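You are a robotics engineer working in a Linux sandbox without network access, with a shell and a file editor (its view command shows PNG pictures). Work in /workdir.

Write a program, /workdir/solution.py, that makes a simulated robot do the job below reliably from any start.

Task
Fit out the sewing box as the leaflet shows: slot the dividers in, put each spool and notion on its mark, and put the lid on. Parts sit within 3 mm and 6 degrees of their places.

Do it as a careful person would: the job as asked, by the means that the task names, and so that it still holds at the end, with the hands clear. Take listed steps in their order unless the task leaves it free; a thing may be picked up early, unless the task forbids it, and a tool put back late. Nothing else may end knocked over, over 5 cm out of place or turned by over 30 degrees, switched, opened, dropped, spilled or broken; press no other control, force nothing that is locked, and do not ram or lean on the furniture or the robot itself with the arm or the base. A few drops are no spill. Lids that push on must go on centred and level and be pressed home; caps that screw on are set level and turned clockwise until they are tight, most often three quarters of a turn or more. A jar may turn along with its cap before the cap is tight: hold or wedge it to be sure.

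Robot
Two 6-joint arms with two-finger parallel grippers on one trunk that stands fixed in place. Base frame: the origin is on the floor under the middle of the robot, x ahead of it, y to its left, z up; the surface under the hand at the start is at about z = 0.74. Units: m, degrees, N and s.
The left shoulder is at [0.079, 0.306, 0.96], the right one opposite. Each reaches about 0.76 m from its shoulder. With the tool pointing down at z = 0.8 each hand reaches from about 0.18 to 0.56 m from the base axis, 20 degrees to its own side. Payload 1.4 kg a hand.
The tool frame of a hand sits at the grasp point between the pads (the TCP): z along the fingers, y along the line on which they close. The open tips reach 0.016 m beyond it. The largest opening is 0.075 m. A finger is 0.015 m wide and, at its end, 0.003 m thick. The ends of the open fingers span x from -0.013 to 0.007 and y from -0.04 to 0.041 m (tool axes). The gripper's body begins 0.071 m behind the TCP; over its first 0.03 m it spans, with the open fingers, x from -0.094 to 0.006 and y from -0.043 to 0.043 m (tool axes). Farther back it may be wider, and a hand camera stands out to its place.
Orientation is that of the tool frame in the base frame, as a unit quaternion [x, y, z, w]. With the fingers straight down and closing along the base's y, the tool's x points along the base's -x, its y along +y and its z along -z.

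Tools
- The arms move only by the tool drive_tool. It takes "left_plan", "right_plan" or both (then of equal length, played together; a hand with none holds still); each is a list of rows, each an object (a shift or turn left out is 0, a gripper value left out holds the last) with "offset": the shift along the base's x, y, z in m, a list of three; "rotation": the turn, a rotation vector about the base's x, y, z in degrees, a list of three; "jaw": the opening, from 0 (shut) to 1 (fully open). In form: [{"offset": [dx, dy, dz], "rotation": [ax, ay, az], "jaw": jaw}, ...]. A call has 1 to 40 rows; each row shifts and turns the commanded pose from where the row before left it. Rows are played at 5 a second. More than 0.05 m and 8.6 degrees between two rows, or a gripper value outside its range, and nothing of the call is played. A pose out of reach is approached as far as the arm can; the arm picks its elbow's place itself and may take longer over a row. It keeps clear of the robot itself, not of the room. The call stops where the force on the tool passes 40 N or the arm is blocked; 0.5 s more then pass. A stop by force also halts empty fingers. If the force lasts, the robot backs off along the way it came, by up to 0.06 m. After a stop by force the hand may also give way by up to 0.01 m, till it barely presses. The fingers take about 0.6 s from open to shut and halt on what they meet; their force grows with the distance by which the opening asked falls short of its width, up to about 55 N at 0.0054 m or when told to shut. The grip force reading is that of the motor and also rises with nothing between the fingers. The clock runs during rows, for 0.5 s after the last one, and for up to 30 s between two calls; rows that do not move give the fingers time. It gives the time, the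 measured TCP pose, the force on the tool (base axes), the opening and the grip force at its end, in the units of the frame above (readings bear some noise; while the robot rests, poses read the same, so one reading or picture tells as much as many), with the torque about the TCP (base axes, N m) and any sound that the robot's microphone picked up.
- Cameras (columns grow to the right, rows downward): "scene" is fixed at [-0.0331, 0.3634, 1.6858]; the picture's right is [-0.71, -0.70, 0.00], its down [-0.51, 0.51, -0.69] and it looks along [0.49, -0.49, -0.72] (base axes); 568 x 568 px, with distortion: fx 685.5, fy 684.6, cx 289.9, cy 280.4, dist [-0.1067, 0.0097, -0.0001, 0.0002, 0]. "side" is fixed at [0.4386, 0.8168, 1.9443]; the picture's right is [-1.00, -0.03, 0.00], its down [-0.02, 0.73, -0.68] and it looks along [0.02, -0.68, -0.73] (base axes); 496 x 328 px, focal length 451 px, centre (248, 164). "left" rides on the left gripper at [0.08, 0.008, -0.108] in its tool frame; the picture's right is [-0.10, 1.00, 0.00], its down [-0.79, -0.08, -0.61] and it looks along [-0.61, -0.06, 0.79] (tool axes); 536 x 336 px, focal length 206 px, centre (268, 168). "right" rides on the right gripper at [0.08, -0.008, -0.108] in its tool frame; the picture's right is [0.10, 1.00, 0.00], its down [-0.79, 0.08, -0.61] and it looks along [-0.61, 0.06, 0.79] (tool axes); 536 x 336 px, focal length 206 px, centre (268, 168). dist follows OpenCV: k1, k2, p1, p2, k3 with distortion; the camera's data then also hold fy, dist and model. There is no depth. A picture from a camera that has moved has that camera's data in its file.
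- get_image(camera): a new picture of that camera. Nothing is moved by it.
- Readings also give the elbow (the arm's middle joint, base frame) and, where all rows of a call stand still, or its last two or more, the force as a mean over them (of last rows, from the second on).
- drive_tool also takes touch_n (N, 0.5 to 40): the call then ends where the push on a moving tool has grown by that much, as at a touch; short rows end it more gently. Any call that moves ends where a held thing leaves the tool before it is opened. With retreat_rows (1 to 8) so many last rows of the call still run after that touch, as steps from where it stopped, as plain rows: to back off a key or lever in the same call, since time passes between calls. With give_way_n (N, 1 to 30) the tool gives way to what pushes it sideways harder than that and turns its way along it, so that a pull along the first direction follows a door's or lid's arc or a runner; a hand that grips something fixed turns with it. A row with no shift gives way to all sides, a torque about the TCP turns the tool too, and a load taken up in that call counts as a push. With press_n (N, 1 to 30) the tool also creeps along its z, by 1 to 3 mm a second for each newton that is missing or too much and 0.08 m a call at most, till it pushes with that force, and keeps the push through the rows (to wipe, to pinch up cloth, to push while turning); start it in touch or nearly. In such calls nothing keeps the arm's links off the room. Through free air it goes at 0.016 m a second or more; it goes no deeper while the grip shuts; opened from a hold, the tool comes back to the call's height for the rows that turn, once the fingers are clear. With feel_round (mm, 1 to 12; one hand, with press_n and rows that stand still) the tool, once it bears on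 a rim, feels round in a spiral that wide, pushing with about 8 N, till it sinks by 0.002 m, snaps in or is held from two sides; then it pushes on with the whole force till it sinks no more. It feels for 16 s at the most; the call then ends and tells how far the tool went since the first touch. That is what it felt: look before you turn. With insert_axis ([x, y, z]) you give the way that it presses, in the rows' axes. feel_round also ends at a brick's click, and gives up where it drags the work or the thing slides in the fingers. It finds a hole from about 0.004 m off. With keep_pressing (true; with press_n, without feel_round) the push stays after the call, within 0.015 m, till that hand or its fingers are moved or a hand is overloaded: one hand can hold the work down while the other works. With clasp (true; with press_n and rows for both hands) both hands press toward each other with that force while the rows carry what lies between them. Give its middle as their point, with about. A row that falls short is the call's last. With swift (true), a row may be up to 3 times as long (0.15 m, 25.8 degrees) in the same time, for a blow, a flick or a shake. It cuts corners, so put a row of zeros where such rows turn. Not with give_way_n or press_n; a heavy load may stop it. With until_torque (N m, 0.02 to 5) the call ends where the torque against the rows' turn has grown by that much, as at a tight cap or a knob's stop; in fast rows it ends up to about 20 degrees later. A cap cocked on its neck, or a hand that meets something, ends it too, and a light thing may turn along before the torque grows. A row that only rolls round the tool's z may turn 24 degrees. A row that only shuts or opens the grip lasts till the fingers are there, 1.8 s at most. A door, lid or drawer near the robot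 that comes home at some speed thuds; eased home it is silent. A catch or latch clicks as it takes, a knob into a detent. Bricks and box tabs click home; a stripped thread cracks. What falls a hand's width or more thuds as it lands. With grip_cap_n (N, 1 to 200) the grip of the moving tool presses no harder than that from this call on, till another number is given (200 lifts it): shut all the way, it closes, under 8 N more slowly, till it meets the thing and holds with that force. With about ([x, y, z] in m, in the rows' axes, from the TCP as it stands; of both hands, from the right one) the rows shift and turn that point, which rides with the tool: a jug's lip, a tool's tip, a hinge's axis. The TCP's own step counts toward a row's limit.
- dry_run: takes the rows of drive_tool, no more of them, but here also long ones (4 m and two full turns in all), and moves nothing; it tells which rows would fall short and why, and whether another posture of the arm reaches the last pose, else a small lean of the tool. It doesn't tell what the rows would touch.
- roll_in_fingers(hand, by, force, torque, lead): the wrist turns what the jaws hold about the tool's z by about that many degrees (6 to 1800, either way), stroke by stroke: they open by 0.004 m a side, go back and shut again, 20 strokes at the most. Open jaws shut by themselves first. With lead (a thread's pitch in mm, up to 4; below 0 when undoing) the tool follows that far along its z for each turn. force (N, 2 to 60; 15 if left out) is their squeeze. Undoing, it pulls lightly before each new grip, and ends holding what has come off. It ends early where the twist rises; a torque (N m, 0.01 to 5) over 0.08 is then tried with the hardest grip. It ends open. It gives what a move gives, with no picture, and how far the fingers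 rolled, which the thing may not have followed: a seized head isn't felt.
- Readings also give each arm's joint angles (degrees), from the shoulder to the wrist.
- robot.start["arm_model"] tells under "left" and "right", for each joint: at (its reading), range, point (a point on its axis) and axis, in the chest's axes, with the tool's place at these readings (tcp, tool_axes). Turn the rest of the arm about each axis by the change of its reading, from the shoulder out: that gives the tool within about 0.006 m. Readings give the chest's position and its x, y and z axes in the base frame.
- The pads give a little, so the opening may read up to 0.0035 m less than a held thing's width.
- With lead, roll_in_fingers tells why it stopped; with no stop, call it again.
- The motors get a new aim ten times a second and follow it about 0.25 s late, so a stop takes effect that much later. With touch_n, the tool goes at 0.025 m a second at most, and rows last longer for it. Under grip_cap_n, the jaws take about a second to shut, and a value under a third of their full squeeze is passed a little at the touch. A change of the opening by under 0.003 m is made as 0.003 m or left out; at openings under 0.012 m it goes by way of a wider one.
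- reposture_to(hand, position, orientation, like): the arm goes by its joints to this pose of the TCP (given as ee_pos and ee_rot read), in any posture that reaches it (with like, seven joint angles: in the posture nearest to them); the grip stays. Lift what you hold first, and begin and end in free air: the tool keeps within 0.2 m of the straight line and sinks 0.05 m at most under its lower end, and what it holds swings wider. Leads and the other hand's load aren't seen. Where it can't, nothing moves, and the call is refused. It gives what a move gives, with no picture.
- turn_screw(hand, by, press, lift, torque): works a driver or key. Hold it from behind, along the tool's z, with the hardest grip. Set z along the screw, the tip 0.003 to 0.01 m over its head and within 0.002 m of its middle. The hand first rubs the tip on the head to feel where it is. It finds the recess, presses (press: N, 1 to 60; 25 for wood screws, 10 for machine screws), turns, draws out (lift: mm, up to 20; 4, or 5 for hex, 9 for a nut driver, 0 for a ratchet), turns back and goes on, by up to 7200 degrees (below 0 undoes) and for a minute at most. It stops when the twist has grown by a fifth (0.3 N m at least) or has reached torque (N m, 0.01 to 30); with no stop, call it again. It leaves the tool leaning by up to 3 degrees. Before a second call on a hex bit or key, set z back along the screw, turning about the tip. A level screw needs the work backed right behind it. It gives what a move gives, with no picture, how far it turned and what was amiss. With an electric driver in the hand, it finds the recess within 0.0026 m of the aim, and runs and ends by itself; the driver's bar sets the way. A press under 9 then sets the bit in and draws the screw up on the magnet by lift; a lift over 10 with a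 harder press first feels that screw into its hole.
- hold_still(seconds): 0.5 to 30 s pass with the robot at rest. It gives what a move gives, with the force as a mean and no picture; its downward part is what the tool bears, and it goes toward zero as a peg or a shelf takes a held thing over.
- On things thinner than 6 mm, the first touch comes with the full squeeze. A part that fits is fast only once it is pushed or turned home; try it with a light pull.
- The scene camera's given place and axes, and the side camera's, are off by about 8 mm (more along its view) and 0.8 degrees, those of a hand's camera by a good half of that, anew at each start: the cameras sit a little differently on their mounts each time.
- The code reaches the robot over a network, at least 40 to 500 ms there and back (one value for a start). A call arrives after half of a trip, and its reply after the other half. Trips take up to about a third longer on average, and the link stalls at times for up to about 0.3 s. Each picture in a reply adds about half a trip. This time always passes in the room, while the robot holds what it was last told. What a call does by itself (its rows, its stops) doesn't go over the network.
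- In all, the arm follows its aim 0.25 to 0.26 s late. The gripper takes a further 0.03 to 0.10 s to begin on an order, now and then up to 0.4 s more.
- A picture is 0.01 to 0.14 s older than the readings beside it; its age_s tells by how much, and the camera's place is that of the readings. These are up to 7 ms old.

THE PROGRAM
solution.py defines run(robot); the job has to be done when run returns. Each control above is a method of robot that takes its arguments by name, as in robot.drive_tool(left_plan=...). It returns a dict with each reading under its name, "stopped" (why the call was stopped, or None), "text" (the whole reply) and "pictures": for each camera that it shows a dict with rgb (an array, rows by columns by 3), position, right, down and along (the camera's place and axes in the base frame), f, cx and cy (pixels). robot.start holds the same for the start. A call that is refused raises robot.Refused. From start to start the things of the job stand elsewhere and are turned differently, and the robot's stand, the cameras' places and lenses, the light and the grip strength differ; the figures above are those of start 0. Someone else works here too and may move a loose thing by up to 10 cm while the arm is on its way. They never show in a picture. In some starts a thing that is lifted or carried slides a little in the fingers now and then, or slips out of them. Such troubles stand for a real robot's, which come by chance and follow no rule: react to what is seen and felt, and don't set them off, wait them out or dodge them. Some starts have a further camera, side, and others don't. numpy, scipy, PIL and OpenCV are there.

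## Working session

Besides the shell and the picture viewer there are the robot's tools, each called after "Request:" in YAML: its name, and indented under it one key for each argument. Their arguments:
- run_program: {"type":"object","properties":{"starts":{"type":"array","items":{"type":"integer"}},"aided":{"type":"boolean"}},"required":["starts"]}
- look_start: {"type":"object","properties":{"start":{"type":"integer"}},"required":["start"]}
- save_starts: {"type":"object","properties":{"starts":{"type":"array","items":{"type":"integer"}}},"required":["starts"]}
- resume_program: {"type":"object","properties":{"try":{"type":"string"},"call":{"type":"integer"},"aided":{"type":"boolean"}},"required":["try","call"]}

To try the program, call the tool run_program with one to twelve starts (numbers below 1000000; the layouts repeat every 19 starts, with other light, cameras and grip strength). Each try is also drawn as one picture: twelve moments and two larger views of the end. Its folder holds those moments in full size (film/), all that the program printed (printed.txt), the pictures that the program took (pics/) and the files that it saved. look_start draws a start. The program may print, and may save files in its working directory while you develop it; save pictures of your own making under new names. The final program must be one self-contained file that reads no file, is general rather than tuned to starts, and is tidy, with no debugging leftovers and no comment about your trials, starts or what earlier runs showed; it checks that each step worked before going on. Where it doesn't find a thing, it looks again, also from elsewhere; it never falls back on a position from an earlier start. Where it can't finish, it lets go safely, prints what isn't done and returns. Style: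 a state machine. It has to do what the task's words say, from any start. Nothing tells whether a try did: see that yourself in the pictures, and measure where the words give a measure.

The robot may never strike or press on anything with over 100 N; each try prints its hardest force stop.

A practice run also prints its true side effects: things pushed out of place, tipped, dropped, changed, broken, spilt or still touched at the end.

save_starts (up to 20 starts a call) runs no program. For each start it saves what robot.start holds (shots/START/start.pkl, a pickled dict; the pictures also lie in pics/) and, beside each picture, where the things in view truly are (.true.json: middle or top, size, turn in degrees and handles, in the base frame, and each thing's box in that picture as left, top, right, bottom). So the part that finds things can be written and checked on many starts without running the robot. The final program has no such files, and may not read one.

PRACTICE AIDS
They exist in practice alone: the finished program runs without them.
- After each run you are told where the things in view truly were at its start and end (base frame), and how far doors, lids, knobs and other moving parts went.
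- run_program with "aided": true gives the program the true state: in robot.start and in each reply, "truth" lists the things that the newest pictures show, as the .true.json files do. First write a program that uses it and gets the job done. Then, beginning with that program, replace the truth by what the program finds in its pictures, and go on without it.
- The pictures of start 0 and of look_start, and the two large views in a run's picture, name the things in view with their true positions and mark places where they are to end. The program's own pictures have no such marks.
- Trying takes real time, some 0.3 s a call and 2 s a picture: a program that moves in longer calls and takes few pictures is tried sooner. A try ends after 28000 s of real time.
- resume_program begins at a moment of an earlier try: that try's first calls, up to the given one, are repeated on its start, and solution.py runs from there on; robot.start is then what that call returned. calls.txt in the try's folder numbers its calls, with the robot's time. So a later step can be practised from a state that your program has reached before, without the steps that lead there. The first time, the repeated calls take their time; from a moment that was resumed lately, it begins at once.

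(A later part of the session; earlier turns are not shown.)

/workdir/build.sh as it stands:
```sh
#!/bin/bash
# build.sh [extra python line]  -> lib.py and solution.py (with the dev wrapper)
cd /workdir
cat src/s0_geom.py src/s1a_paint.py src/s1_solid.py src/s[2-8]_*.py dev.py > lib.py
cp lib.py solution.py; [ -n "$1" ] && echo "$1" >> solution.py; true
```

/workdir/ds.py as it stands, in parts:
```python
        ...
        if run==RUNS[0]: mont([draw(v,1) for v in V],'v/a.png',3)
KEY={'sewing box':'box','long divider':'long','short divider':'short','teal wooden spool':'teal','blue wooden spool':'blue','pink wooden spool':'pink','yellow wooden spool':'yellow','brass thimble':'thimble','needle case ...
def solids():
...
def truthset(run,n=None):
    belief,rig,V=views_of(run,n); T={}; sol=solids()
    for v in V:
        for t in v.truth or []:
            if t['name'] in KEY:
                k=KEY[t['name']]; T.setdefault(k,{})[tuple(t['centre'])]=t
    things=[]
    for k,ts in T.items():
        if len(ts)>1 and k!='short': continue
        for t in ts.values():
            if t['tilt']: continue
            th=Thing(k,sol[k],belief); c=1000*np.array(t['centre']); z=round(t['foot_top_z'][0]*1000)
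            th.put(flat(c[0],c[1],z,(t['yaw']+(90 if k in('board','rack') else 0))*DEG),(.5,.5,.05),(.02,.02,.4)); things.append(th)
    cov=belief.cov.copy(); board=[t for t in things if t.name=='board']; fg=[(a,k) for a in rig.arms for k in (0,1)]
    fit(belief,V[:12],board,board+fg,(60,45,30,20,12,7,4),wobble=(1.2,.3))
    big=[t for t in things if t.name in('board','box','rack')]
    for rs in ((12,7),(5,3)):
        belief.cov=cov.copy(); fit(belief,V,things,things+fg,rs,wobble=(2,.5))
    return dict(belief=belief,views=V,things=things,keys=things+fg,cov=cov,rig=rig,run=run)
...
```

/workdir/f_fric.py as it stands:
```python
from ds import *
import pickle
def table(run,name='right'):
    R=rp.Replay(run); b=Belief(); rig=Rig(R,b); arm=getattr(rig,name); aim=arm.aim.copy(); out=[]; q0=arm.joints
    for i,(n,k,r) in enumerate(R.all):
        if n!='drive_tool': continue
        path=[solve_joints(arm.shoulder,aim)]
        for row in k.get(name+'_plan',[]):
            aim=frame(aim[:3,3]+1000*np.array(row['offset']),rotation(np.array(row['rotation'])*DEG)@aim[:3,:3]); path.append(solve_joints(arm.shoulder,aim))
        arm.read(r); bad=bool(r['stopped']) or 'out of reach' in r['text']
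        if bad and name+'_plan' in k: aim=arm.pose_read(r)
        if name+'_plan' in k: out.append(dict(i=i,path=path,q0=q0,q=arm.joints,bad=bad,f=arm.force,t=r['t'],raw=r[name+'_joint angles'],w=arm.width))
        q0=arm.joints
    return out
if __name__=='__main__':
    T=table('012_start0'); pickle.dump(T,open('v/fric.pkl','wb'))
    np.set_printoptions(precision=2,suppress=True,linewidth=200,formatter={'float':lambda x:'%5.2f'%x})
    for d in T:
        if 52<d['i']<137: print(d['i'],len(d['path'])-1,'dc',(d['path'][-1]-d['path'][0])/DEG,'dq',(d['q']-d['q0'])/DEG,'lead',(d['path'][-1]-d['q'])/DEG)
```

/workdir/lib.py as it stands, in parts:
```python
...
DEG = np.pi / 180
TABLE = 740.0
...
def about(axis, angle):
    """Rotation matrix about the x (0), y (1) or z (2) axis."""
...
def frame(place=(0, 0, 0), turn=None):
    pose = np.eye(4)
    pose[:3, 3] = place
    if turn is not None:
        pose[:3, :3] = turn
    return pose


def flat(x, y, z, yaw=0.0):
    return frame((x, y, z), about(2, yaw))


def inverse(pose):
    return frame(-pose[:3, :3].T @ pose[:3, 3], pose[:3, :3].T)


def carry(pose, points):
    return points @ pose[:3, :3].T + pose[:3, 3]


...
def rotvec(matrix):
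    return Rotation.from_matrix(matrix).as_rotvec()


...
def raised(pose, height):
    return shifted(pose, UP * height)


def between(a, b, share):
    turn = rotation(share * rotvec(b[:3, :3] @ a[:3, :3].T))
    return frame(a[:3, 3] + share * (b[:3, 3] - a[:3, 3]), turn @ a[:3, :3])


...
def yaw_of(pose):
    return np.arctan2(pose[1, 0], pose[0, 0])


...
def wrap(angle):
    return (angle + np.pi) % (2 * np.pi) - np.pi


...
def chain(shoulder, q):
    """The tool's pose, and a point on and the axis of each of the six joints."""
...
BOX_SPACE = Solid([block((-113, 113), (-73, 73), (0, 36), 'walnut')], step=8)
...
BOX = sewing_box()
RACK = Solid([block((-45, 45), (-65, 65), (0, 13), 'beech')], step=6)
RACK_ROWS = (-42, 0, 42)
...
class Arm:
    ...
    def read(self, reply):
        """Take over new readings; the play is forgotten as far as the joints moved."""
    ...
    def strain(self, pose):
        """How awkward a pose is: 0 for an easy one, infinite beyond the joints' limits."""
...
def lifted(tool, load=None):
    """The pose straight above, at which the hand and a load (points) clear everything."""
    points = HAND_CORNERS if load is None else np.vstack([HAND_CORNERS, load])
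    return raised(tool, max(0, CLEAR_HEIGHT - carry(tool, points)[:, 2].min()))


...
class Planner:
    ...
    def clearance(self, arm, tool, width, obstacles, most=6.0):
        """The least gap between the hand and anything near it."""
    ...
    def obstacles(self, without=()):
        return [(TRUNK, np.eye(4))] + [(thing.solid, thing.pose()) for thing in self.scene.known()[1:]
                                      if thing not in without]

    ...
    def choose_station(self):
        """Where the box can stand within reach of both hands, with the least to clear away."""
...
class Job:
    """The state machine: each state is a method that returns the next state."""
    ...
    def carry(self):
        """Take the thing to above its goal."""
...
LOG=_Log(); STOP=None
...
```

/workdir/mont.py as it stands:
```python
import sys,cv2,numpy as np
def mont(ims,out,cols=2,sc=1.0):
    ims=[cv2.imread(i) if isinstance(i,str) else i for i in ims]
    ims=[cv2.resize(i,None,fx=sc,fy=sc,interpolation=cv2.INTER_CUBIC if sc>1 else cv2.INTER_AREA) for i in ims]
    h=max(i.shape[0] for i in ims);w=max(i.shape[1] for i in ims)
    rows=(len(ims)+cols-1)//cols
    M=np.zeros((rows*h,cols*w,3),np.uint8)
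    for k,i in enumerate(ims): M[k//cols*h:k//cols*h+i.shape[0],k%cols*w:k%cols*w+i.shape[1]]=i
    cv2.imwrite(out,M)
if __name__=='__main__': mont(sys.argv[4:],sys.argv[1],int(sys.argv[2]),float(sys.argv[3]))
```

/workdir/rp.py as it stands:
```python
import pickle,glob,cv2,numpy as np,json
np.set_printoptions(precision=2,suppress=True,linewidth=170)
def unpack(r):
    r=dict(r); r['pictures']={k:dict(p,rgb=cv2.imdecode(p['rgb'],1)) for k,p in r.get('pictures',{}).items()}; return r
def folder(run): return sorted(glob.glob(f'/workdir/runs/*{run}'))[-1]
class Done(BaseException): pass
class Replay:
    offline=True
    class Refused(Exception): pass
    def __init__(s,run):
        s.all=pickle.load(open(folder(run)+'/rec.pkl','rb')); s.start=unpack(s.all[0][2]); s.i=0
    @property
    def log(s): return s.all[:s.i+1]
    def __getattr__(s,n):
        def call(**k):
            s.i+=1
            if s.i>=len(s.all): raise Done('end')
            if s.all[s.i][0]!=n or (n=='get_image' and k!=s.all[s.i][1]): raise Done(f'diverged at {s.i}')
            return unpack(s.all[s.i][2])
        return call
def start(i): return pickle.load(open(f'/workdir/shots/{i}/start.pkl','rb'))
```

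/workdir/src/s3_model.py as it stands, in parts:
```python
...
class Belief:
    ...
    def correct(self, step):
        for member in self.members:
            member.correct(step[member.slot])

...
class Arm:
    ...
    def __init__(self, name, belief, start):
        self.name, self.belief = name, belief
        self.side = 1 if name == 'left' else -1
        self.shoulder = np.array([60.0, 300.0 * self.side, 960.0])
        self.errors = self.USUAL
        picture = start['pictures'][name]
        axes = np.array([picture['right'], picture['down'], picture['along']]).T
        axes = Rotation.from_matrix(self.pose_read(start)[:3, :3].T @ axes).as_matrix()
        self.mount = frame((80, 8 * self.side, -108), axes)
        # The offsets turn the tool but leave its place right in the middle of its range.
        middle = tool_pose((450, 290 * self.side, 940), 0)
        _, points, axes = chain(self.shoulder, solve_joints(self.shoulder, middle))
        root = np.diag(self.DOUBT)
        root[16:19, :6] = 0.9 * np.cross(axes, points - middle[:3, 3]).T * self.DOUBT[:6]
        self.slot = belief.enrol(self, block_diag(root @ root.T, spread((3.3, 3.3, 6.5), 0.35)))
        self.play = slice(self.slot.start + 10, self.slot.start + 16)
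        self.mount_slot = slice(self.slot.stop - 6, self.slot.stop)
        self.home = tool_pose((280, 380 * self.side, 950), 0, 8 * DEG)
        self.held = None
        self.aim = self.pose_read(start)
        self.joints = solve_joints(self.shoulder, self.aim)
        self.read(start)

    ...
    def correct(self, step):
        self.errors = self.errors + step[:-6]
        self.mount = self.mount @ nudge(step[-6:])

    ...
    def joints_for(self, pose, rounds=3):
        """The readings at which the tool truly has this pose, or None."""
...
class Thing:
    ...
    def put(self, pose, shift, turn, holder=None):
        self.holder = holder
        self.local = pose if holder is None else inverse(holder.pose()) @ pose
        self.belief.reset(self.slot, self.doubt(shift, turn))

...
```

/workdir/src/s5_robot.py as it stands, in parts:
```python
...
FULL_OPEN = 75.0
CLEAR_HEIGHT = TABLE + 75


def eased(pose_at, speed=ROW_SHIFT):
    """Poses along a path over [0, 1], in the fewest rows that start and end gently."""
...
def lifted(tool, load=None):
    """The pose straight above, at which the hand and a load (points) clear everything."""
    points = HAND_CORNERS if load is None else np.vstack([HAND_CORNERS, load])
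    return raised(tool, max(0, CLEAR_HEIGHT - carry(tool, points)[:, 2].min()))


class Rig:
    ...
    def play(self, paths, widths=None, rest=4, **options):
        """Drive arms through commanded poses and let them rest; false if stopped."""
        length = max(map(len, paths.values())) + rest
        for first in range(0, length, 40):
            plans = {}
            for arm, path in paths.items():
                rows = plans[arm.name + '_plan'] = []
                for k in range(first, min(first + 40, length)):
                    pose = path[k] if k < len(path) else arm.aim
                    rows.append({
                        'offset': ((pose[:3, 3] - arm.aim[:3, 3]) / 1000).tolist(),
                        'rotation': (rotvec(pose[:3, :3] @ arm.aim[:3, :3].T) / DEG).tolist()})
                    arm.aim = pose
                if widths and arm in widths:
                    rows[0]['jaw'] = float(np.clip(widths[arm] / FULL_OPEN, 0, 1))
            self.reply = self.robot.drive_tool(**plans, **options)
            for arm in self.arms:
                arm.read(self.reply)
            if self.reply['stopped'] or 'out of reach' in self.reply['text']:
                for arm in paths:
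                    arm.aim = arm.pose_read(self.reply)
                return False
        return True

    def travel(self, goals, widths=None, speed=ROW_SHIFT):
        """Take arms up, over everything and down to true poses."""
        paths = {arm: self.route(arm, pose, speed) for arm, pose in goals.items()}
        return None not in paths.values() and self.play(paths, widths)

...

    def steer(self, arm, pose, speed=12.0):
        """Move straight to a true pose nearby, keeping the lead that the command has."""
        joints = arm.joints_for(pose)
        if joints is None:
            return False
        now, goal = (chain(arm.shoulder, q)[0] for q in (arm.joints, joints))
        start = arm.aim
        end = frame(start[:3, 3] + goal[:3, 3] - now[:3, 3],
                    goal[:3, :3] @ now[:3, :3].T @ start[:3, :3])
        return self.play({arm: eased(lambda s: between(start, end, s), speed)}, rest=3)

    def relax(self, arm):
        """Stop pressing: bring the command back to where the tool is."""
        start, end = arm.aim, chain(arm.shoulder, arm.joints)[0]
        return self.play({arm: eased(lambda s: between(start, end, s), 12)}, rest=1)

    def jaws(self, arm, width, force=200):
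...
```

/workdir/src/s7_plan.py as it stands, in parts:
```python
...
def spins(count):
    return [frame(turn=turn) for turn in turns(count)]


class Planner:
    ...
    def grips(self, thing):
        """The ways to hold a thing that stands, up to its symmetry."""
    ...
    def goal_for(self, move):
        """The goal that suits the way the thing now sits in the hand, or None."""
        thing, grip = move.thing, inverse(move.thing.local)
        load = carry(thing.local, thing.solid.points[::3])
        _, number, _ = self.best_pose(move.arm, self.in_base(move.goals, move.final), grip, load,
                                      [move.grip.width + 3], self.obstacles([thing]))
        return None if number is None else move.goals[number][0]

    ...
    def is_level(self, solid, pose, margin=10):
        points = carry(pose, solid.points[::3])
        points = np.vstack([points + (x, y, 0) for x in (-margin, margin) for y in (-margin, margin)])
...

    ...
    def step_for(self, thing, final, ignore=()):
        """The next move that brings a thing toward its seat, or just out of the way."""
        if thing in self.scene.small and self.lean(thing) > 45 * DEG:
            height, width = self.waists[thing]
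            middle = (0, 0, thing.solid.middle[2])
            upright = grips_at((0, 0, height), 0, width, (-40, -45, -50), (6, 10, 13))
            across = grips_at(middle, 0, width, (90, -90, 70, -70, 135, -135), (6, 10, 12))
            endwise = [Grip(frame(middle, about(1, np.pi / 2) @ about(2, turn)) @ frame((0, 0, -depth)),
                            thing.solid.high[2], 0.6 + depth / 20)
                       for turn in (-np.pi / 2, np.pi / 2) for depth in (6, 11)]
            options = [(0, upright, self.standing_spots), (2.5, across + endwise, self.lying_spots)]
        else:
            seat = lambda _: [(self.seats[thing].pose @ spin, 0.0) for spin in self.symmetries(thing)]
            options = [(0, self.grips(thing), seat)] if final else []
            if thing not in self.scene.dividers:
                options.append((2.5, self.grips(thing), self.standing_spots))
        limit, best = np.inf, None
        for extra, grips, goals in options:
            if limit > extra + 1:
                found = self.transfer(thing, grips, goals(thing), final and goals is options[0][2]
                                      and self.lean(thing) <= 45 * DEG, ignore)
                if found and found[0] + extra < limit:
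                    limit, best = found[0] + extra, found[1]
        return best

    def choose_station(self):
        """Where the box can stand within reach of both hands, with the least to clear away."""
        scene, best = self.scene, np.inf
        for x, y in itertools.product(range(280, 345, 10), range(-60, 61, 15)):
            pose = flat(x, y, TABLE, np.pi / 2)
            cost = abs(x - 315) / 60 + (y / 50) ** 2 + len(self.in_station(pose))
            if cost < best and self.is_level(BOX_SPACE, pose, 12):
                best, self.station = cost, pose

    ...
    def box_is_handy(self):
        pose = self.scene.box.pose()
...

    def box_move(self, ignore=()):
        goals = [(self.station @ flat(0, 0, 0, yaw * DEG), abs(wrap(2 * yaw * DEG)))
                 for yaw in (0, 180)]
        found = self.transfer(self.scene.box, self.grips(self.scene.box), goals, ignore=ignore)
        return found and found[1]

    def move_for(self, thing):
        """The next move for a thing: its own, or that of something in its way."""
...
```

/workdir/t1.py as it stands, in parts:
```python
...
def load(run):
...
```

View /workdir/v/leaf.png

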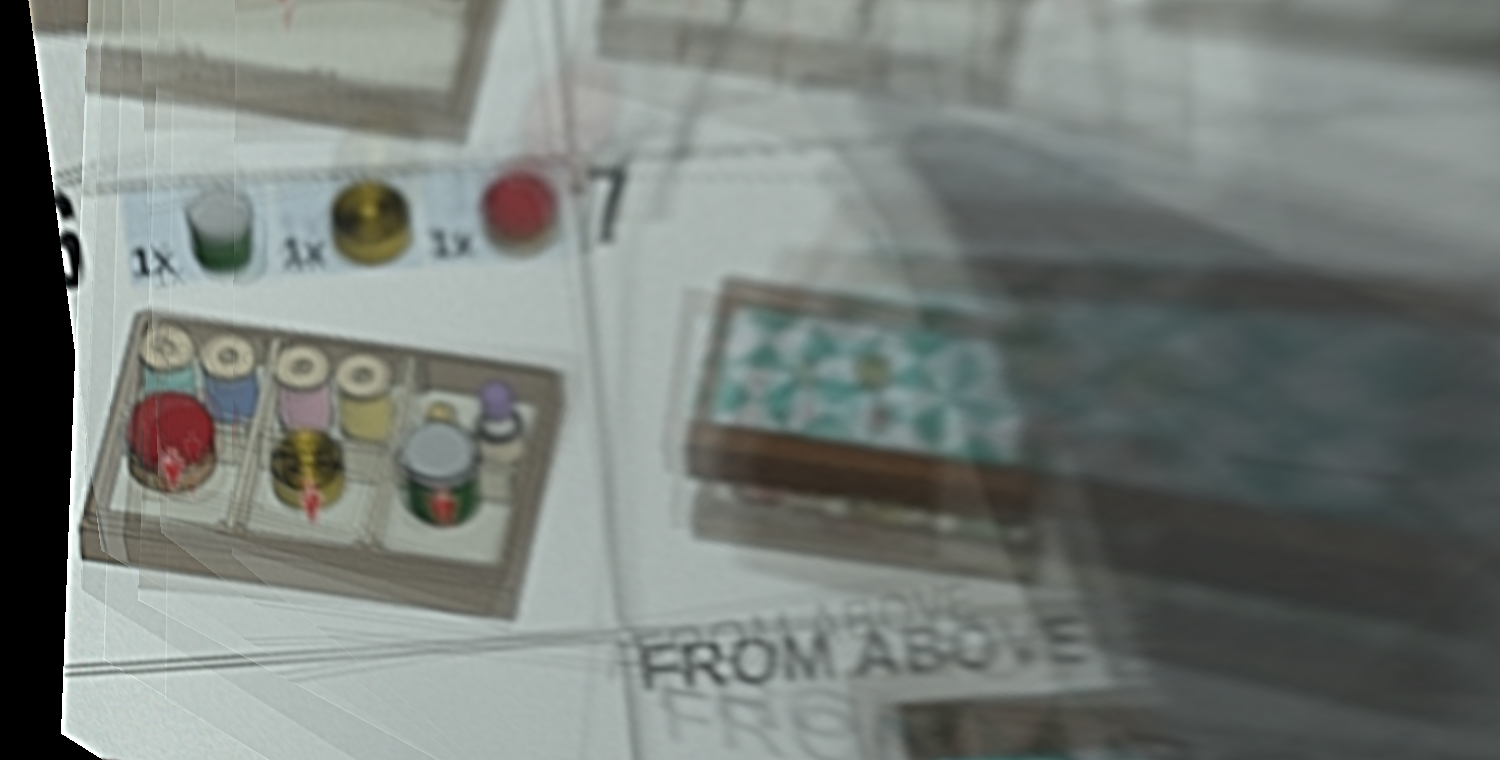

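```bash
cd /workdir; cat > t_leaf3.py <<'E'
import cv2,glob,json,numpy as np
f=sorted(glob.glob('runs/014_start2/pics/0*_right.png'))[2:]
n=np.array([-.84,.03,.54]); n/=np.linalg.norm(n); ex=np.cross([0,0,1],n); ex/=np.linalg.norm(ex); ey=np.cross(n,ex); p=np.array([781,-81,841.])
S=16; W,H=1280,860
def Hm(x):
    d=json.load(open(x.replace('.png','.json'))); R=np.array([d['right'],d['down'],d['along']]); K=np.array([[206,0,267.5],[0,206,167.5],[0,0,1]])
    return K@R@np.c_[ex/S,-ey/S,p-ex*53+ey*16-1000*np.array(d['position'])]
ims=[cv2.imread(x).astype(np.float32) for x in f]; w=lambda im,h:cv2.warpPerspective(im,h,(W,H),flags=cv2.INTER_LANCZOS4|cv2.WARP_INVERSE_MAP)
ref=w(ims[-1],Hm(f[-1])); acc=0; cnt=0; g=lambda i:cv2.cvtColor(i,cv2.COLOR_BGR2GRAY)
for x,im in zip(f,ims):
    a=w(im,Hm(x)); m=(w(np.ones_like(im),Hm(x))[...,0]>.99); m=cv2.erode(m.astype(np.uint8),np.ones((41,41)))
    M=np.eye(3,dtype=np.float32)
    for b in (101,41,15): cc,M=cv2.findTransformECC(g(ref),g(a),M,cv2.MOTION_HOMOGRAPHY,(3,60,1e-6),m,b)
    print(cc)
    if cc>.97: h=Hm(x)@M; k=cv2.erode((w(np.ones_like(im),h)>.99).astype(np.uint8),np.ones((25,25))); acc=acc+w(im,h)*k; cnt=cnt+k
o=acc/np.maximum(cnt,1); o=o+1.5*(o-cv2.GaussianBlur(o,(0,0),7)); cv2.imwrite('v/leaf.png',(o*1.2).clip(0,255).astype(np.uint8))
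E
python t_leaf3.py
```

```text
Traceback (most recent call last):
  File "/workdir/t_leaf3.py", line 13, in <module>
    for b in (101,41,15): cc,M=cv2.findTransformECC(g(ref),g(a),M,cv2.MOTION_HOMOGRAPHY,(3,60,1e-6),m,b)
                               ~~~~~~~~~~~~~~~~~~~~^^^^^^^^^^^^^^^^^^^^^^^^^^^^^^^^^^^^^^^^^^^^^^^^^^^^^
cv2.error: OpenCV(4.12.0) /io/opencv/modules/video/src/ecc.cpp:589: error: (-7:Iterations do not converge) The algorithm stopped before its convergence. The correlation is going to be minimized. Images may be uncorrelated or non-overlapped in function 'findTransformECC'
```

View /workdir/v/leaf.png

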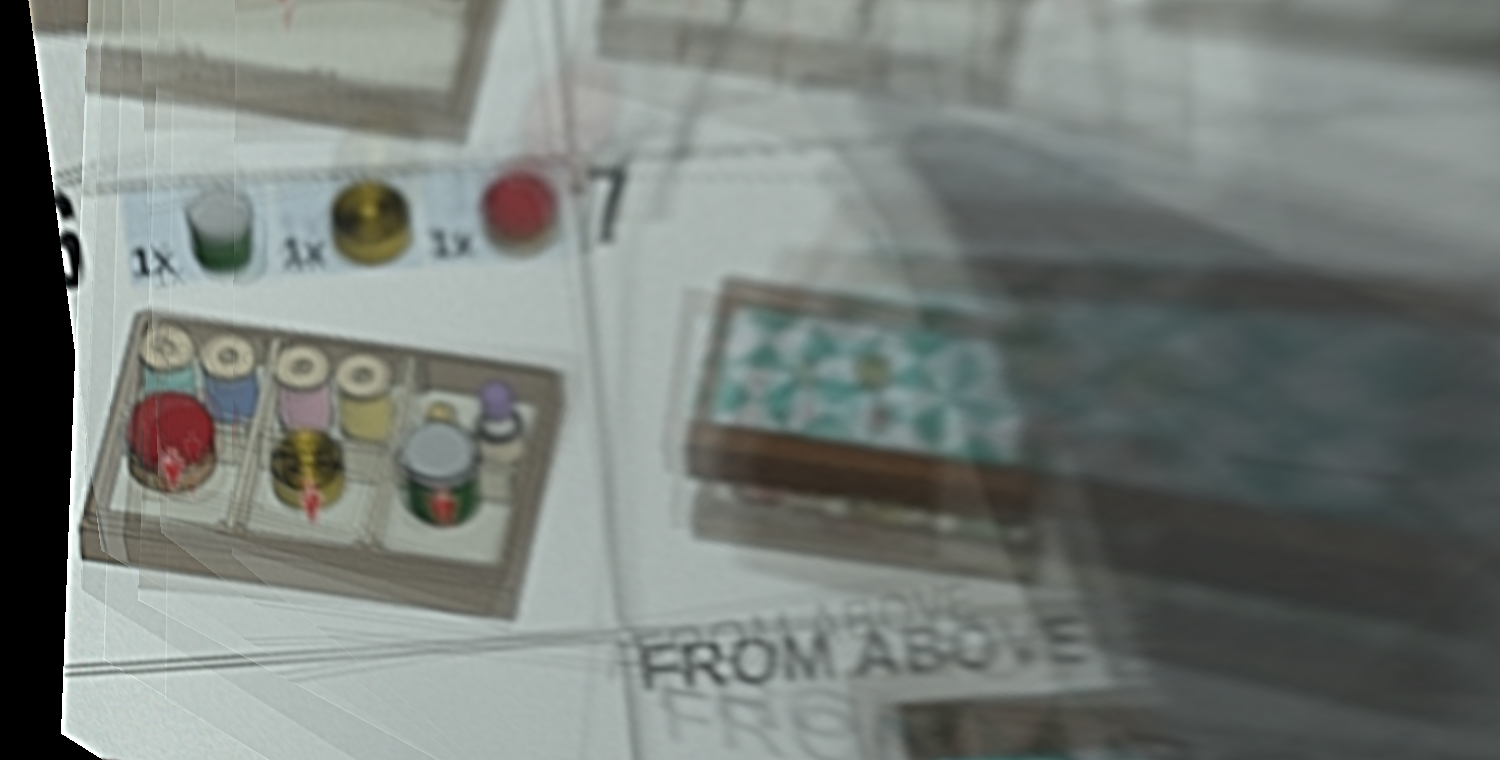

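```bash
cd /workdir; python - <<'E'
s=open('t_leaf3.py').read()
s=s.replace("    M=np.eye(3,dtype=np.float32)\n    for b in (101,41,15): cc,M=cv2.findTransformECC(g(ref),g(a),M,cv2.MOTION_HOMOGRAPHY,(3,60,1e-6),m,b)\n",
"""    loc=cv2.minMaxLoc(cv2.matchTemplate(a,ref[300:600,500:1000],cv2.TM_CCOEFF_NORMED))[3]; M=np.float32([[1,0,loc[0]-500],[0,1,loc[1]-300],[0,0,1]])
    try:
        for b in (41,15): cc,M=cv2.findTransformECC(g(ref),g(a),M,cv2.MOTION_HOMOGRAPHY,(3,60,1e-6),m,b)
    except cv2.error: continue
""")
open('t_leaf3.py','w').write(s)
E
python t_leaf3.py
```

```text
0.990018895715913
0.9920031846615115
0.994685563747529
0.9959305112672865
0.9948652858267659
0.9929833473755179
0.913230881815268
1.0000000020141337
```

View /workdir/v/leaf.png

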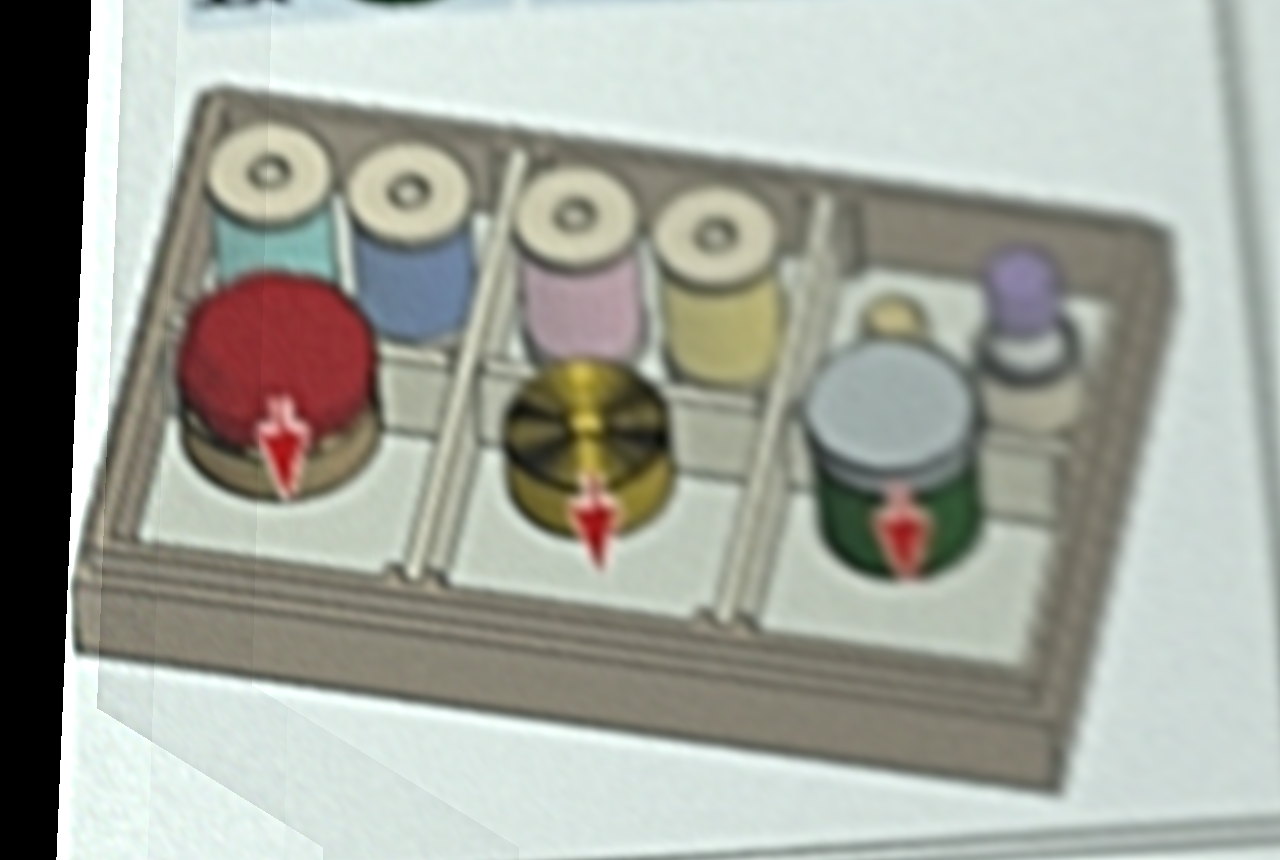

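```bash
cd /workdir; cat > t_leaf4.py <<'E'
import numpy as np,cv2
from scipy.optimize import least_squares
np.set_printoptions(precision=1,suppress=True)
K=[((-113,-73,0),(78,651)),((113,-73,0),(1059,793)),((-113,-73,25.5),(76,578)),((-108.8,68.8,33.5),(218,86)),((113,73,25.5),(1172,230)),((113,73,0),(1178,300)),
((-87.6,34,51),(269,173)),((-55.1,34,51),(408,192)),((-16.3,34,51),(575,216)),((16.3,34,51),(715,236)),((-35.7,-64.5,34),(413,577)),((-35.7,64.5,34),(520,152)),((35.7,-64.5,34),(724,621)),((35.7,64.5,34),(824,198)),((87.1,34,52.4),(1021,272))]
P=np.array([k[0] for k in K],float); U=np.array([k[1] for k in K],float)
def pr(p,X):
    a=np.c_[X,np.ones(len(X))]@p[:8].reshape(2,4).T; return (a/(1+a@p[8:10]*1e-5)[:,None])+(640,430)
r=least_squares(lambda p:(pr(p,P)-U).ravel(),np.r_[4,1,0,0,0,-3,-3,0,0,0]); p=r.x; print(p,(pr(p,P)-U).T)
for n,X,z,u in (('tin',71.3,48.9,(891,403)),('tape',0,24.4,(587,427))):
    print(n,least_squares(lambda y:pr(p,np.array([[X,y[0],z+y[1]]]))[0]-u,[-30,30]).x)
for n,X,z,u in (('cush',-71.3,27,(288,498)),('tape',0,15.2,(600,570)),('tin',71.3,27.5,(908,578))):
    print('tip',n,'free z',least_squares(lambda y:pr(p,np.array([[X,y[0],y[1]]]))[0]-u,[-30,30]).x,'z=centre',least_squares(lambda y:pr(p,np.array([[y[0],y[1],z]]))[0]-u,[-30,30]).x)
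E
python t_leaf4.py
```

```text
[  4.3   0.8  -0.2 -11.9   0.6  -3.3  -2.7  44.9  -0.9  -2.6] [[ 1.5  1.5 -1.1 -4.1 -1.5 -0.9  1.9  1.3  0.2  0.1 -0.4  1.2 -2.5  3.4
  -0.6]
 [-2.2  0.2  1.8  6.1  2.6  1.  -0.5 -0.  -0.7 -0.9 -0.2 -3.6  0.8 -6.7
   2.3]]
tin [-32.2  34.1]
tape [-33.7  35.1]
tip cush free z [-34.8  18.2] z=centre [-69.5 -41.6]
tip tape free z [-32.4   5. ] z=centre [  2.  -40.2]
tip tin free z [-30.9  16.8] z=centre [ 73.4 -39.2]
```

```bash
cd /workdir; export OMP_NUM_THREADS=1; cat > f_fric5.py <<'E'
from ds import *
from f_fric import table
from scipy.optimize import least_squares
np.set_printoptions(precision=2,suppress=True,linewidth=200)
sets=[(r,n,table(r,n)) for r,n in (('012_start0','right'),('012_start0','left'),('010_start0','right'),('011_start3','right'))]
def sim(T,name,p):
    d,g,w=p[:6]*DEG,p[6:12],p[12]*DEG; bias=np.zeros(6); E=[]; sh=np.array([60,300*(1 if name=='left' else -1),960.])
    for x in T:
        if x['bad'] or any(q is None for q in x['path']): continue
        lead=x['path'][-1]-x['q']; fr=d*np.tanh((x['path'][-1]-x['q0']-bias)/w); e=lead-fr-bias
        if abs(x['path'][-1]-x['path'][0]).max()>1e-6:
            if abs(x['f']).max()<2.5 and 3<len(x['path'])<14:
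                _,P,A=chain(sh,x['q']); J=np.cross(A,chain(sh,x['q'])[0][:3,3]-P).T; E.append(np.r_[J@e,A.T@e*100])
            bias=bias+g*e
    return np.array(E)
p0=np.r_[np.zeros(6),np.ones(6),.4]
r=least_squares(lambda p:np.concatenate([sim(T[:260],n,p).ravel() for _,n,T in sets if len(T)]),np.r_[np.ones(6)*.2,np.ones(6)*.4,.4],max_nfev=8); print(r.x)
for run,n,T in sets:
    a,b=sim(T,n,p0),sim(T,n,r.x); print(run,n,len(a),a.std(0),b.std(0))
E
python f_fric5.py
```

```text
[ 0.16  0.36  0.12  0.1   0.26  0.19  0.11 -0.    0.07  0.04  0.12 -0.01  0.44]
012_start0 right 365 [1.35 1.46 3.03 0.57 0.57 0.35] [0.92 0.9  1.41 0.41 0.37 0.44]
012_start0 left 22 [1.38 1.07 2.81 0.43 0.6  0.26] [0.92 0.64 1.84 0.31 0.32 0.19]
010_start0 right 4 [ 2.11  0.87 14.53  0.51  0.59  0.96] [1.27 0.87 2.69 0.19 0.5  0.16]
011_start3 right 0 nan nan
numpy/_core/_methods.py:222: RuntimeWarning: Degrees of freedom <= 0 for slice
  ret = _var(a, axis=axis, dtype=dtype, out=out, ddof=ddof,
numpy/_core/_methods.py:180: RuntimeWarning: invalid value encountered in divide
  arrmean = um.true_divide(arrmean, div, out=arrmean,
numpy/_core/_methods.py:214: RuntimeWarning: invalid value encountered in scalar divide
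  ret = ret.dtype.type(ret / rcount)
```

```bash
cd /workdir; export OMP_NUM_THREADS=1 OPENBLAS_NUM_THREADS=1; python - <<'E'
import rp,collections,re
R=rp.Replay('012_start0'); c=collections.Counter(); keys=set()
for n,k,r in R.all:
    keys|=set(r)
    for l in r['text'].split('\n'):
        if not l.startswith(('left_','right_','chest','t:')): c[re.sub(r'[-\d.]+','#',l)[:110]]+=1
print(c.most_common(12)); print(keys)
E
python - <<'E'
import re
def sub(f,a,b):
    s=open(f).read(); assert s.count(a)==1,(f,a,s.count(a)); open(f,'w').write(s.replace(a,b))
f='/workdir/src/s5_robot.py'
sub(f,"CLEAR_HEIGHT = TABLE + 75\n","CLEAR_HEIGHT = TABLE + 75\n# How far each joint trails its command once it slides.\nFRICTION = np.array([0.16, 0.36, 0.14, 0.12, 0.26, 0.19]) * DEG\n")
sub(f,"    return raised(tool, max(0, CLEAR_HEIGHT - carry(tool, points)[:, 2].min()))\n",
"""    x, _, z = carry(tool, points).T
    return raised(tool, max(0, (np.interp(x, (185, 215), (875, CLEAR_HEIGHT)) - z).max()))


def in_rows(start, path):
    \"\"\"A path with every step that is too long for one row divided.\"\"\"
    rows = []
    for a, b in zip([start] + path, path):
        count = int(max(np.linalg.norm(b[:3, 3] - a[:3, 3]) / 45,
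                        np.linalg.norm(rotvec(a[:3, :3].T @ b[:3, :3])) / (8.4 * DEG))) + 1
        rows += [between(a, b, (k + 1) / count) for k in range(count)]
    return rows
""")
sub(f,"        length = max(map(len, paths.values())) + rest\n","        paths = {arm: in_rows(arm.aim, path) for arm, path in paths.items()}\n        length = max(map(len, paths.values())) + rest\n")
s=open(f).read(); a=s.index("    def steer("); b=s.index("    def relax(")
s=s[:a]+'''    def glide(self, arm, poses):
        """Follow true poses closely, leading each joint by its friction and its sag."""
        path, last, lead = [], arm.joints, 0
        for pose in poses:
            joints = arm.joints_for(pose)
            if joints is None:
                return False
            lead, last = np.clip(lead + 1.5 * (joints - last), -FRICTION, FRICTION), joints
            path.append(chain(arm.shoulder, joints + lead + arm.sag)[0])
        if not self.play({arm: path}, rest=3):
            return False
        arm.sag = arm.sag + 0.35 * np.clip(last - arm.joints, -DEG, DEG)
        return True

    def steer(self, arm, pose, speed=12.0):
        """Move straight to a true pose nearby."""
        start = arm.pose()
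        return self.glide(arm, eased(lambda s: between(start, pose, s), speed))

'''+s[b:]
s=s.replace('''        start, end = arm.aim, chain(arm.shoulder, arm.joints)[0]
        return self.play({arm: eased(lambda s: between(start, end, s), 12)}, rest=1)''','''        start, end = arm.aim, chain(arm.shoulder, arm.joints)[0]
        arm.sag = np.zeros(6)
        return self.play({arm: eased(lambda s: between(start, end, s), 12)}, rest=1)''')
s=s.replace('''        return None not in paths.values() and self.play(paths, widths)''','''        for arm in goals:
            arm.sag = arm.sag * (arm.held is not None)
        return None not in paths.values() and self.play(paths, widths)''')
open(f,'w').write(s)
sub('/workdir/src/s3_model.py',"        self.held = None\n","        self.held = None\n        self.sag = np.zeros(6)\n")
f='/workdir/src/s7_plan.py'
sub(f,"""            if thing not in self.scene.dividers:
                options.append((2.5, self.grips(thing), self.standing_spots))
""","""            options.append((2.5, self.grips(thing), self.standing_spots))
""")
sub(f,"""        goals = [(self.station @ flat(0, 0, 0, yaw * DEG), abs(wrap(2 * yaw * DEG)))
                 for yaw in (0, 180)]
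""","""        goals = [(pose, abs(yaw_of(inverse(pose) @ self.scene.box.pose())) / 2)
                 for pose in (self.station @ spin for spin in spins(2))]
""")
sub(f,"range(280, 345, 10)","range(280, 350, 5)")
sub(f,"abs(x - 315) / 60","abs(x - 330) / 60")
sub(f,"self.is_level(BOX_SPACE, pose, 12)","self.is_level(BOX_SPACE, pose, 9)")
E
cat > t_plan.py <<'E'
from ds import *
import sys,pickle,os,json,glob
def truth(i):
    T={}
    for f in glob.glob(f'shots/{i}/pics/*.true.json'):
        for t in json.load(open(f)): T[t['name'],tuple(t['centre'])]=t
    return list(T.values())
def scene_of(i,seed=0):
    class R: start=rp.start(i)
    job=Job(R); sc=job.scene; by={KEY[k]:None for k in KEY}; rng=np.random.default_rng(i+seed)
    if seed:
        for a in job.rig.arms: C=sc.belief.cov[a.slot,a.slot]; a.correct(rng.multivariate_normal(np.zeros(len(C)),C))
    m=dict(box=sc.box,long=sc.dividers[0],thimble=sc.thimble,needles=sc.needles,cushion=sc.cushion,tape=sc.tape,tin=sc.tin,lid=sc.lid,board=sc.board,**sc.spools)
    T=truth(i); T.sort(key=lambda t:t['name']!='green project board')
    for t in T:
        k=KEY.get(t['name']); c=1000*np.array(t['centre'])
        if k=='board': sc.board.local=flat(c[0],c[1],TABLE)
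        elif k=='long':
            sc.rack.local=flat(c[0],c[1]+42,748); sc.rack.solid=RACK
            for d,y in zip(sc.dividers,RACK_ROWS): d.holder=sc.rack; d.local=frame((0,y,4))
        elif k in m:
            R_=about(2,t['yaw']*DEG)@about(1,(t['tilt'] or 0)*DEG)
            if k in('box','lid'): m[k].local=flat(c[0],c[1],round(t['foot_top_z'][0]*1000),t['yaw']*DEG)
            else: m[k].local=frame(c,R_)@frame(-m[k].solid.middle)
    return job
ht=lambda T:'(%.0f,%.0f h%.0f t%.0f)'%(*T[:2,3],np.arctan2(-T[0,1],T[1,1])/DEG,np.arcsin(np.clip(-T[2,0],-1,1))/DEG)
def play(job,full):
    P=job.planner; sc=job.scene; t0=time.time(); out=[]; todo=list(P.seats); n=0
    while todo and n<45:
        if P.box_is_handy(): P.station=None; th=todo[0]
        else: th=sc.box
        if th.local is None: out.append('missing '+th.name); todo.pop(0); continue
        S.LOG.rec=S._Rec; m=P.move_for(th); n+=1
        if m is None:
            out.append('NONE '+th.name)
            if th is sc.box: break
            todo.pop(0); continue
        x=m.thing; tool=x.pose()@m.grip.pose; x.holder=m.arm; x.local=inverse(m.grip.pose); g=P.goal_for(m); x.holder=None; x.local=sc.box.pose()@g if m.final else g; T=x.local@m.grip.pose
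        costs=[[w for w in l.split() if '.' in w or w=='inf'][0] for l in S.LOG.lines]; S.LOG.lines.clear()
        if full or not m.final and x is not sc.box or min(map(float,costs))>2: out.append(f"{x.name[:9]} {m.arm.name[0]} {ht(tool)+ht(T) if full or x is sc.lid else ''}{'F' if m.final else ''}{','.join(c[:3] for c in costs)}")
        if m.final: todo.pop(0); x.put(x.local,1,1,sc.box)
    return n,'%.0fs'%(time.time()-t0),('\n   ' if full else ' | ').join(out)
if __name__=='__main__':
    for i in sys.argv[1:]:
        if i!='-v': print(i,*play(scene_of(int(i),1),'-v' in sys.argv),flush=True)
E
./build.sh; python t_plan.py -v 0 & python t_plan.py 1 2 3 4 > v/o1.txt; wait; cat v/o1.txt
```

```text
[("right joints allow a turn about the tool's z of: [#, #]", 651), ('taken', 549), ("right hand out of reach, approached as far as the arm can: row # (row #: the arm would meet the robot's body; ", 56), ("left joints allow a turn about the tool's z of: [#, #]", 55)]
{'left_grip_force', 't', 'left_grip_width', 'stopped', 'left_ft_torque', 'right hand out of reach, approached as far as the arm can', 'right_ee_rot', 'left_mean force', 'right_grip_width', 'pictures', 'right_ee_pos', 'right_grip_force', "left joints allow a turn about the tool's z of", 'left_force', 'right_mean force', 'chest position', 'taken', 'text', "right joints allow a turn about the tool's z of", 'right_joint angles', 'chest axes', 'arm_model', 'right_force', 'right_ft_torque', 'left_ee_pos', 'right_elbow', 'left_joint angles', 'left_ee_rot', 'left_elbow'}Traceback (most recent call last):
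  File "/workdir/t_plan.py", line 45, in <module>
    if i!='-v': print(i,*play(scene_of(int(i),1),'-v' in sys.argv),flush=True)
                              ~~~~~~~~^^^^^^^^^^
  File "/workdir/t_plan.py", line 14, in scene_of
    T=truth(i); T.sort(key=lambda t:t['name']!='green project board')
  File "/workdir/t_plan.py", line 6, in truth
    for t in json.load(open(f)): T[t['name'],tuple(t['centre'])]=t
                                   ~^^^^^^^^
TypeError: string indices must be integers, not 'str'
Traceback (most recent call last):
  File "/workdir/t_plan.py", line 45, in <module>
    if i!='-v': print(i,*play(scene_of(int(i),1),'-v' in sys.argv),flush=True)
                              ~~~~~~~~^^^^^^^^^^
  File "/workdir/t_plan.py", line 14, in scene_of
    T=truth(i); T.sort(key=lambda t:t['name']!='green project board')
  File "/workdir/t_plan.py", line 6, in truth
    for t in json.load(open(f)): T[t['name'],tuple(t['centre'])]=t
                                   ~^^^^^^^^
TypeError: string indices must be integers, not 'str'
```

```bash
cd /workdir; export OMP_NUM_THREADS=1 OPENBLAS_NUM_THREADS=1; sed -i "s/for t in json.load(open(f)): /for t in json.load(open(f))['things']: /" t_plan.py; (python t_plan.py -v 0; python t_plan.py 1 2 3 4 5 6 7 8) > v/o2.txt 2>&1 & python t_plan.py 9 10 11 12 13 14 15 16 17 18 > v/o1.txt 2>&1; wait; cat v/o2.txt v/o1.txt
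```

```text
0 1 1s NONE box
1 17 6s pin tin r 0.4 | measuring l 0.4 | pink spoo l 0.3
2 14 4s 
3 18 4s first sho r inf,2.5 | second sh l inf,2.3 | yellow sp l 2.4 | pink spoo l 1.6 | NONE lid
4 17 5s yellow sp r inf,inf,0.1 | first sho l inf,2.0 | second sh l F2.6 | blue spoo l 1.4 | lid r (663,-535 h-26 t44)(307,12 h45 t44)F2.1
5 17 5s pink spoo l 0.3 | needle ca r 0.4 | first sho l inf,1.5
6 19 5s yellow sp r 0.2 | first sho l inf,2.1 | second sh l inf,1.9 | blue spoo l 1.6 | teal spoo l 1.7
7 17 5s pink spoo r 0.5 | first sho l inf,2.3 | second sh l inf,2.1
8 16 4s first sho l inf,1.8 | second sh l inf,1.5
9 18 7s pin tin r 0.3 | measuring l 0.2 | box r 4.4 | first sho l inf,1.5 | second sh l inf,1.4
10 16 5s measuring l 0.7 | blue spoo l 0.6 | lid r (594,-506 h-53 t36)(312,-2 h135 t36)F2.4
11 15 4s blue spoo r 0.4 | first sho l F3.4 | second sh l F3.4 | lid r (623,-491 h-15 t44)(298,26 h60 t44)F2.0
12 18 5s pin tin l 0.2 | measuring r 0.4 | thimble r 0.5 | box r 4.3 | pink spoo l 1.6
13 1 1s NONE box
14 19 7s pincushio l inf,inf,inf,inf,0.1 | pink spoo l 0.4 | thimble r 0.3 | box r 3.0 | first sho l inf,1.7 | second sh l inf,1.6
15 2 1s yellow sp l 0.4 | NONE box
16 45 22s needle ca l inf,inf,inf,inf,4.6,1.4 | first sho l inf,1.7 | needle ca l inf,0.5 | needle ca l inf,0.5 | needle ca l inf,0.5 | needle ca l inf,0.5 | needle ca l inf,0.5 | needle ca l inf,0.5 | needle ca l inf,0.5 | needle ca l inf,0.5 | needle ca l inf,0.5 | needle ca l inf,0.5 | needle ca l inf,0.5 | needle ca l inf,0.5 | needle ca l inf,0.5 | needle ca l inf,0.5 | needle ca l inf,0.5 | needle ca l inf,0.5 | needle ca l inf,0.5 | needle ca l inf,0.5 | needle ca l inf,0.5 | needle ca l inf,0.5 | needle ca l inf,0.5 | needle ca l inf,0.5 | needle ca l inf,0.5 | needle ca l inf,0.5 | needle ca l inf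,0.5 | needle ca l inf,0.5 | needle ca l inf,0.5 | needle ca l inf,0.5 | needle ca l inf,0.5 | needle ca l inf,0.5 | needle ca l inf,0.5 | needle ca l inf,0.5 | needle ca l inf,0.5 | needle ca l inf,0.5 | needle ca l inf,0.5
17 20 5s measuring r 0.4 | first sho l inf,2.4 | second sh l inf,2.2 | pink spoo l 1.9 | teal spoo r 2.4 | lid r (639,-571 h-17 t44)(341,-540 h-0 t44)inf,2.9
18 2 1s teal spoo r 0.2 | NONE box
```

```bash
cd /workdir; export OMP_NUM_THREADS=1 OPENBLAS_NUM_THREADS=1; cat > t_q.py <<'E'
from t_plan import *
np.set_printoptions(precision=1,suppress=True,linewidth=170)
for i in (0,13):
  job=scene_of(i,1); P=job.planner; sc=job.scene; P.choose_station(); print(P.station[:3,3],sc.box.local[:3,3],[a.errors[:6]/DEG for a in P.arms])
  for g in sorted(P.grips(sc.box),key=lambda g:g.cost)[:12]:
    a=P.arms[1]; T=sc.box.pose()@g.pose; load=carry(inverse(g.pose),BOX.points[::3]); print(ht(T),'%.1f %.1f %.1f'%(a.strain(T),a.strain(lifted(T,load)),P.clearance(a,T,24,P.obstacles())),[(ht(U),'%.1f %.1f %.1f'%(a.strain(U),a.strain(lifted(U,load)),P.clearance(a,U,13,P.obstacles([sc.box])))) for U in [P.station@s@g.pose for s in spins(2)]])
for i in range(19):
  job=scene_of(i,0); l=job.scene.lid.local[:3,3]; b=job.scene.box.local[:3,3]; print(i,l[:2],'%.0f'%np.hypot(l[0]-60,l[1]+300),b[:2],end='; ')
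E
python t_q.py
```

```text
[305.   0. 740.] [ 622. -313.  748.] [array([ 0.2,  0.1, -0.1,  1. , -0.9,  1.6]), array([ 0.9,  0.1,  0. , -8.3,  0.2,  0.5])]
(691,-310 h93 t8) inf inf 6.0 [('(374,-1 h90 t8)', '0.1 0.2 6.0'), ('(236,1 h-90 t8)', 'inf inf 6.0')]
(691,-309 h-87 t8) inf inf 6.0 [('(374,1 h-90 t8)', 'inf inf 6.0'), ('(236,-1 h90 t8)', '0.0 0.0 6.0')]
(553,-317 h93 t8) inf inf 6.0 [('(236,-1 h90 t8)', '0.0 0.0 6.0'), ('(374,1 h-90 t8)', 'inf inf 6.0')]
(553,-316 h-87 t8) inf inf 6.0 [('(236,1 h-90 t8)', 'inf inf 6.0'), ('(374,-1 h90 t8)', '0.1 0.2 6.0')]
(691,-311 h93 t18) inf inf 5.3 [('(374,-2 h90 t18)', '0.1 0.1 6.0'), ('(236,2 h-90 t18)', 'inf inf 6.0')]
(691,-308 h-87 t18) inf inf 5.3 [('(374,2 h-90 t18)', 'inf inf 6.0'), ('(236,-2 h90 t18)', '0.0 0.0 6.0')]
(553,-318 h93 t18) inf inf 5.3 [('(236,-2 h90 t18)', '0.0 0.0 6.0'), ('(374,2 h-90 t18)', 'inf inf 6.0')]
(553,-315 h-87 t18) inf inf 5.3 [('(236,2 h-90 t18)', 'inf inf 6.0'), ('(374,-2 h90 t18)', '0.1 0.1 6.0')]
(691,-312 h93 t28) inf inf 4.9 [('(374,-3 h90 t28)', '0.1 0.1 6.0'), ('(236,3 h-90 t28)', 'inf inf 6.0')]
(691,-307 h-87 t28) inf inf 4.9 [('(374,3 h-90 t28)', 'inf inf 6.0'), ('(236,-3 h90 t28)', '0.1 0.1 6.0')]
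(553,-319 h93 t28) inf inf 4.9 [('(236,-3 h90 t28)', '0.1 0.1 6.0'), ('(374,3 h-90 t28)', 'inf inf 6.0')]
(553,-314 h-87 t28) inf inf 4.9 [('(236,3 h-90 t28)', 'inf inf 6.0'), ('(374,-3 h90 t28)', '0.1 0.1 6.0')]
[290.   0. 740.] [ 640. -299.  748.] [array([-1.5,  0.3, -0.5,  3. , -2.6, -2.9]), array([ 0.7,  0.2, -0.3, -2.2, -0.5, -4.6])]
(709,-299 h91 t8) inf inf 6.0 [('(359,-1 h90 t8)', '0.1 0.1 6.0'), ('(221,1 h-90 t8)', 'inf inf -3.0')]
(709,-297 h-89 t8) inf inf 6.0 [('(359,1 h-90 t8)', 'inf inf 6.0'), ('(221,-1 h90 t8)', '0.0 0.0 -3.0')]
(571,-301 h91 t8) inf inf 6.0 [('(221,-1 h90 t8)', '0.0 0.0 -3.0'), ('(359,1 h-90 t8)', 'inf inf 6.0')]
(571,-299 h-89 t8) inf inf 6.0 [('(221,1 h-90 t8)', 'inf inf -3.0'), ('(359,-1 h90 t8)', '0.1 0.1 6.0')]
(709,-300 h91 t18) inf inf 5.3 [('(359,-2 h90 t18)', '0.1 0.1 6.0'), ('(221,2 h-90 t18)', 'inf inf -3.0')]
(709,-296 h-89 t18) inf inf 5.3 [('(359,2 h-90 t18)', 'inf inf 6.0'), ('(221,-2 h90 t18)', '0.0 0.0 -3.0')]
(571,-302 h91 t18) inf inf 5.3 [('(221,-2 h90 t18)', '0.0 0.0 -3.0'), ('(359,2 h-90 t18)', 'inf inf 6.0')]
(571,-298 h-89 t18) inf inf 5.3 [('(221,2 h-90 t18)', 'inf inf -3.0'), ('(359,-2 h90 t18)', '0.1 0.1 6.0')]
(709,-301 h91 t28) inf inf 4.9 [('(359,-3 h90 t28)', '0.1 0.1 6.0'), ('(221,3 h-90 t28)', 'inf inf -3.0')]
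(709,-295 h-89 t28) inf inf 4.9 [('(359,3 h-90 t28)', 'inf inf 6.0'), ('(221,-3 h90 t28)', '0.0 0.0 -3.0')]
(571,-303 h91 t28) inf inf 4.9 [('(221,-3 h90 t28)', '0.0 0.0 -3.0'), ('(359,3 h-90 t28)', 'inf inf 6.0')]
(571,-297 h-89 t28) inf inf 4.9 [('(221,3 h-90 t28)', 'inf inf -3.0'), ('(359,-3 h90 t28)', '0.1 0.1 6.0')]
0 [ 633. -528.] 617 [ 622. -313.]; 1 [ 591. -350.] 533 [585. -75.]; 2 [ 626. -499.] 600 [ 588. -128.]; 3 [ 651. -607.] 666 [ 638. -228.]; 4 [ 667. -537.] 652 [ 588. -178.]; 5 [ 576. -454.] 538 [ 588. -128.]; 6 [ 636. -538.] 623 [ 647. -210.]; 7 [ 647. -467.] 610 [ 638. -128.]; 8 [ 496. -384.] 444 [588. -78.]; 9 [ 581. -389.] 529 [588. -28.]; 10 [ 596. -509.] 575 [ 600. -142.]; 11 [ 627. -492.] 599 [ 628. -217.]; 12 [ 543. -399.] 493 [ 583. -142.]; 13 [ 592. -585.] 604 [ 640. -299.]; 14 [ 504. -455.] 470 [ 591. -108.]; 15 [ 626. -484.] 595 [ 638. -128.]; 16 [ 542. -490.] 518 [ 589. -121.]; 17 [ 643. -572.] 643 [ 637. -139.]; 18 [ 617. -356.] 560 [638. -78.]; 
```

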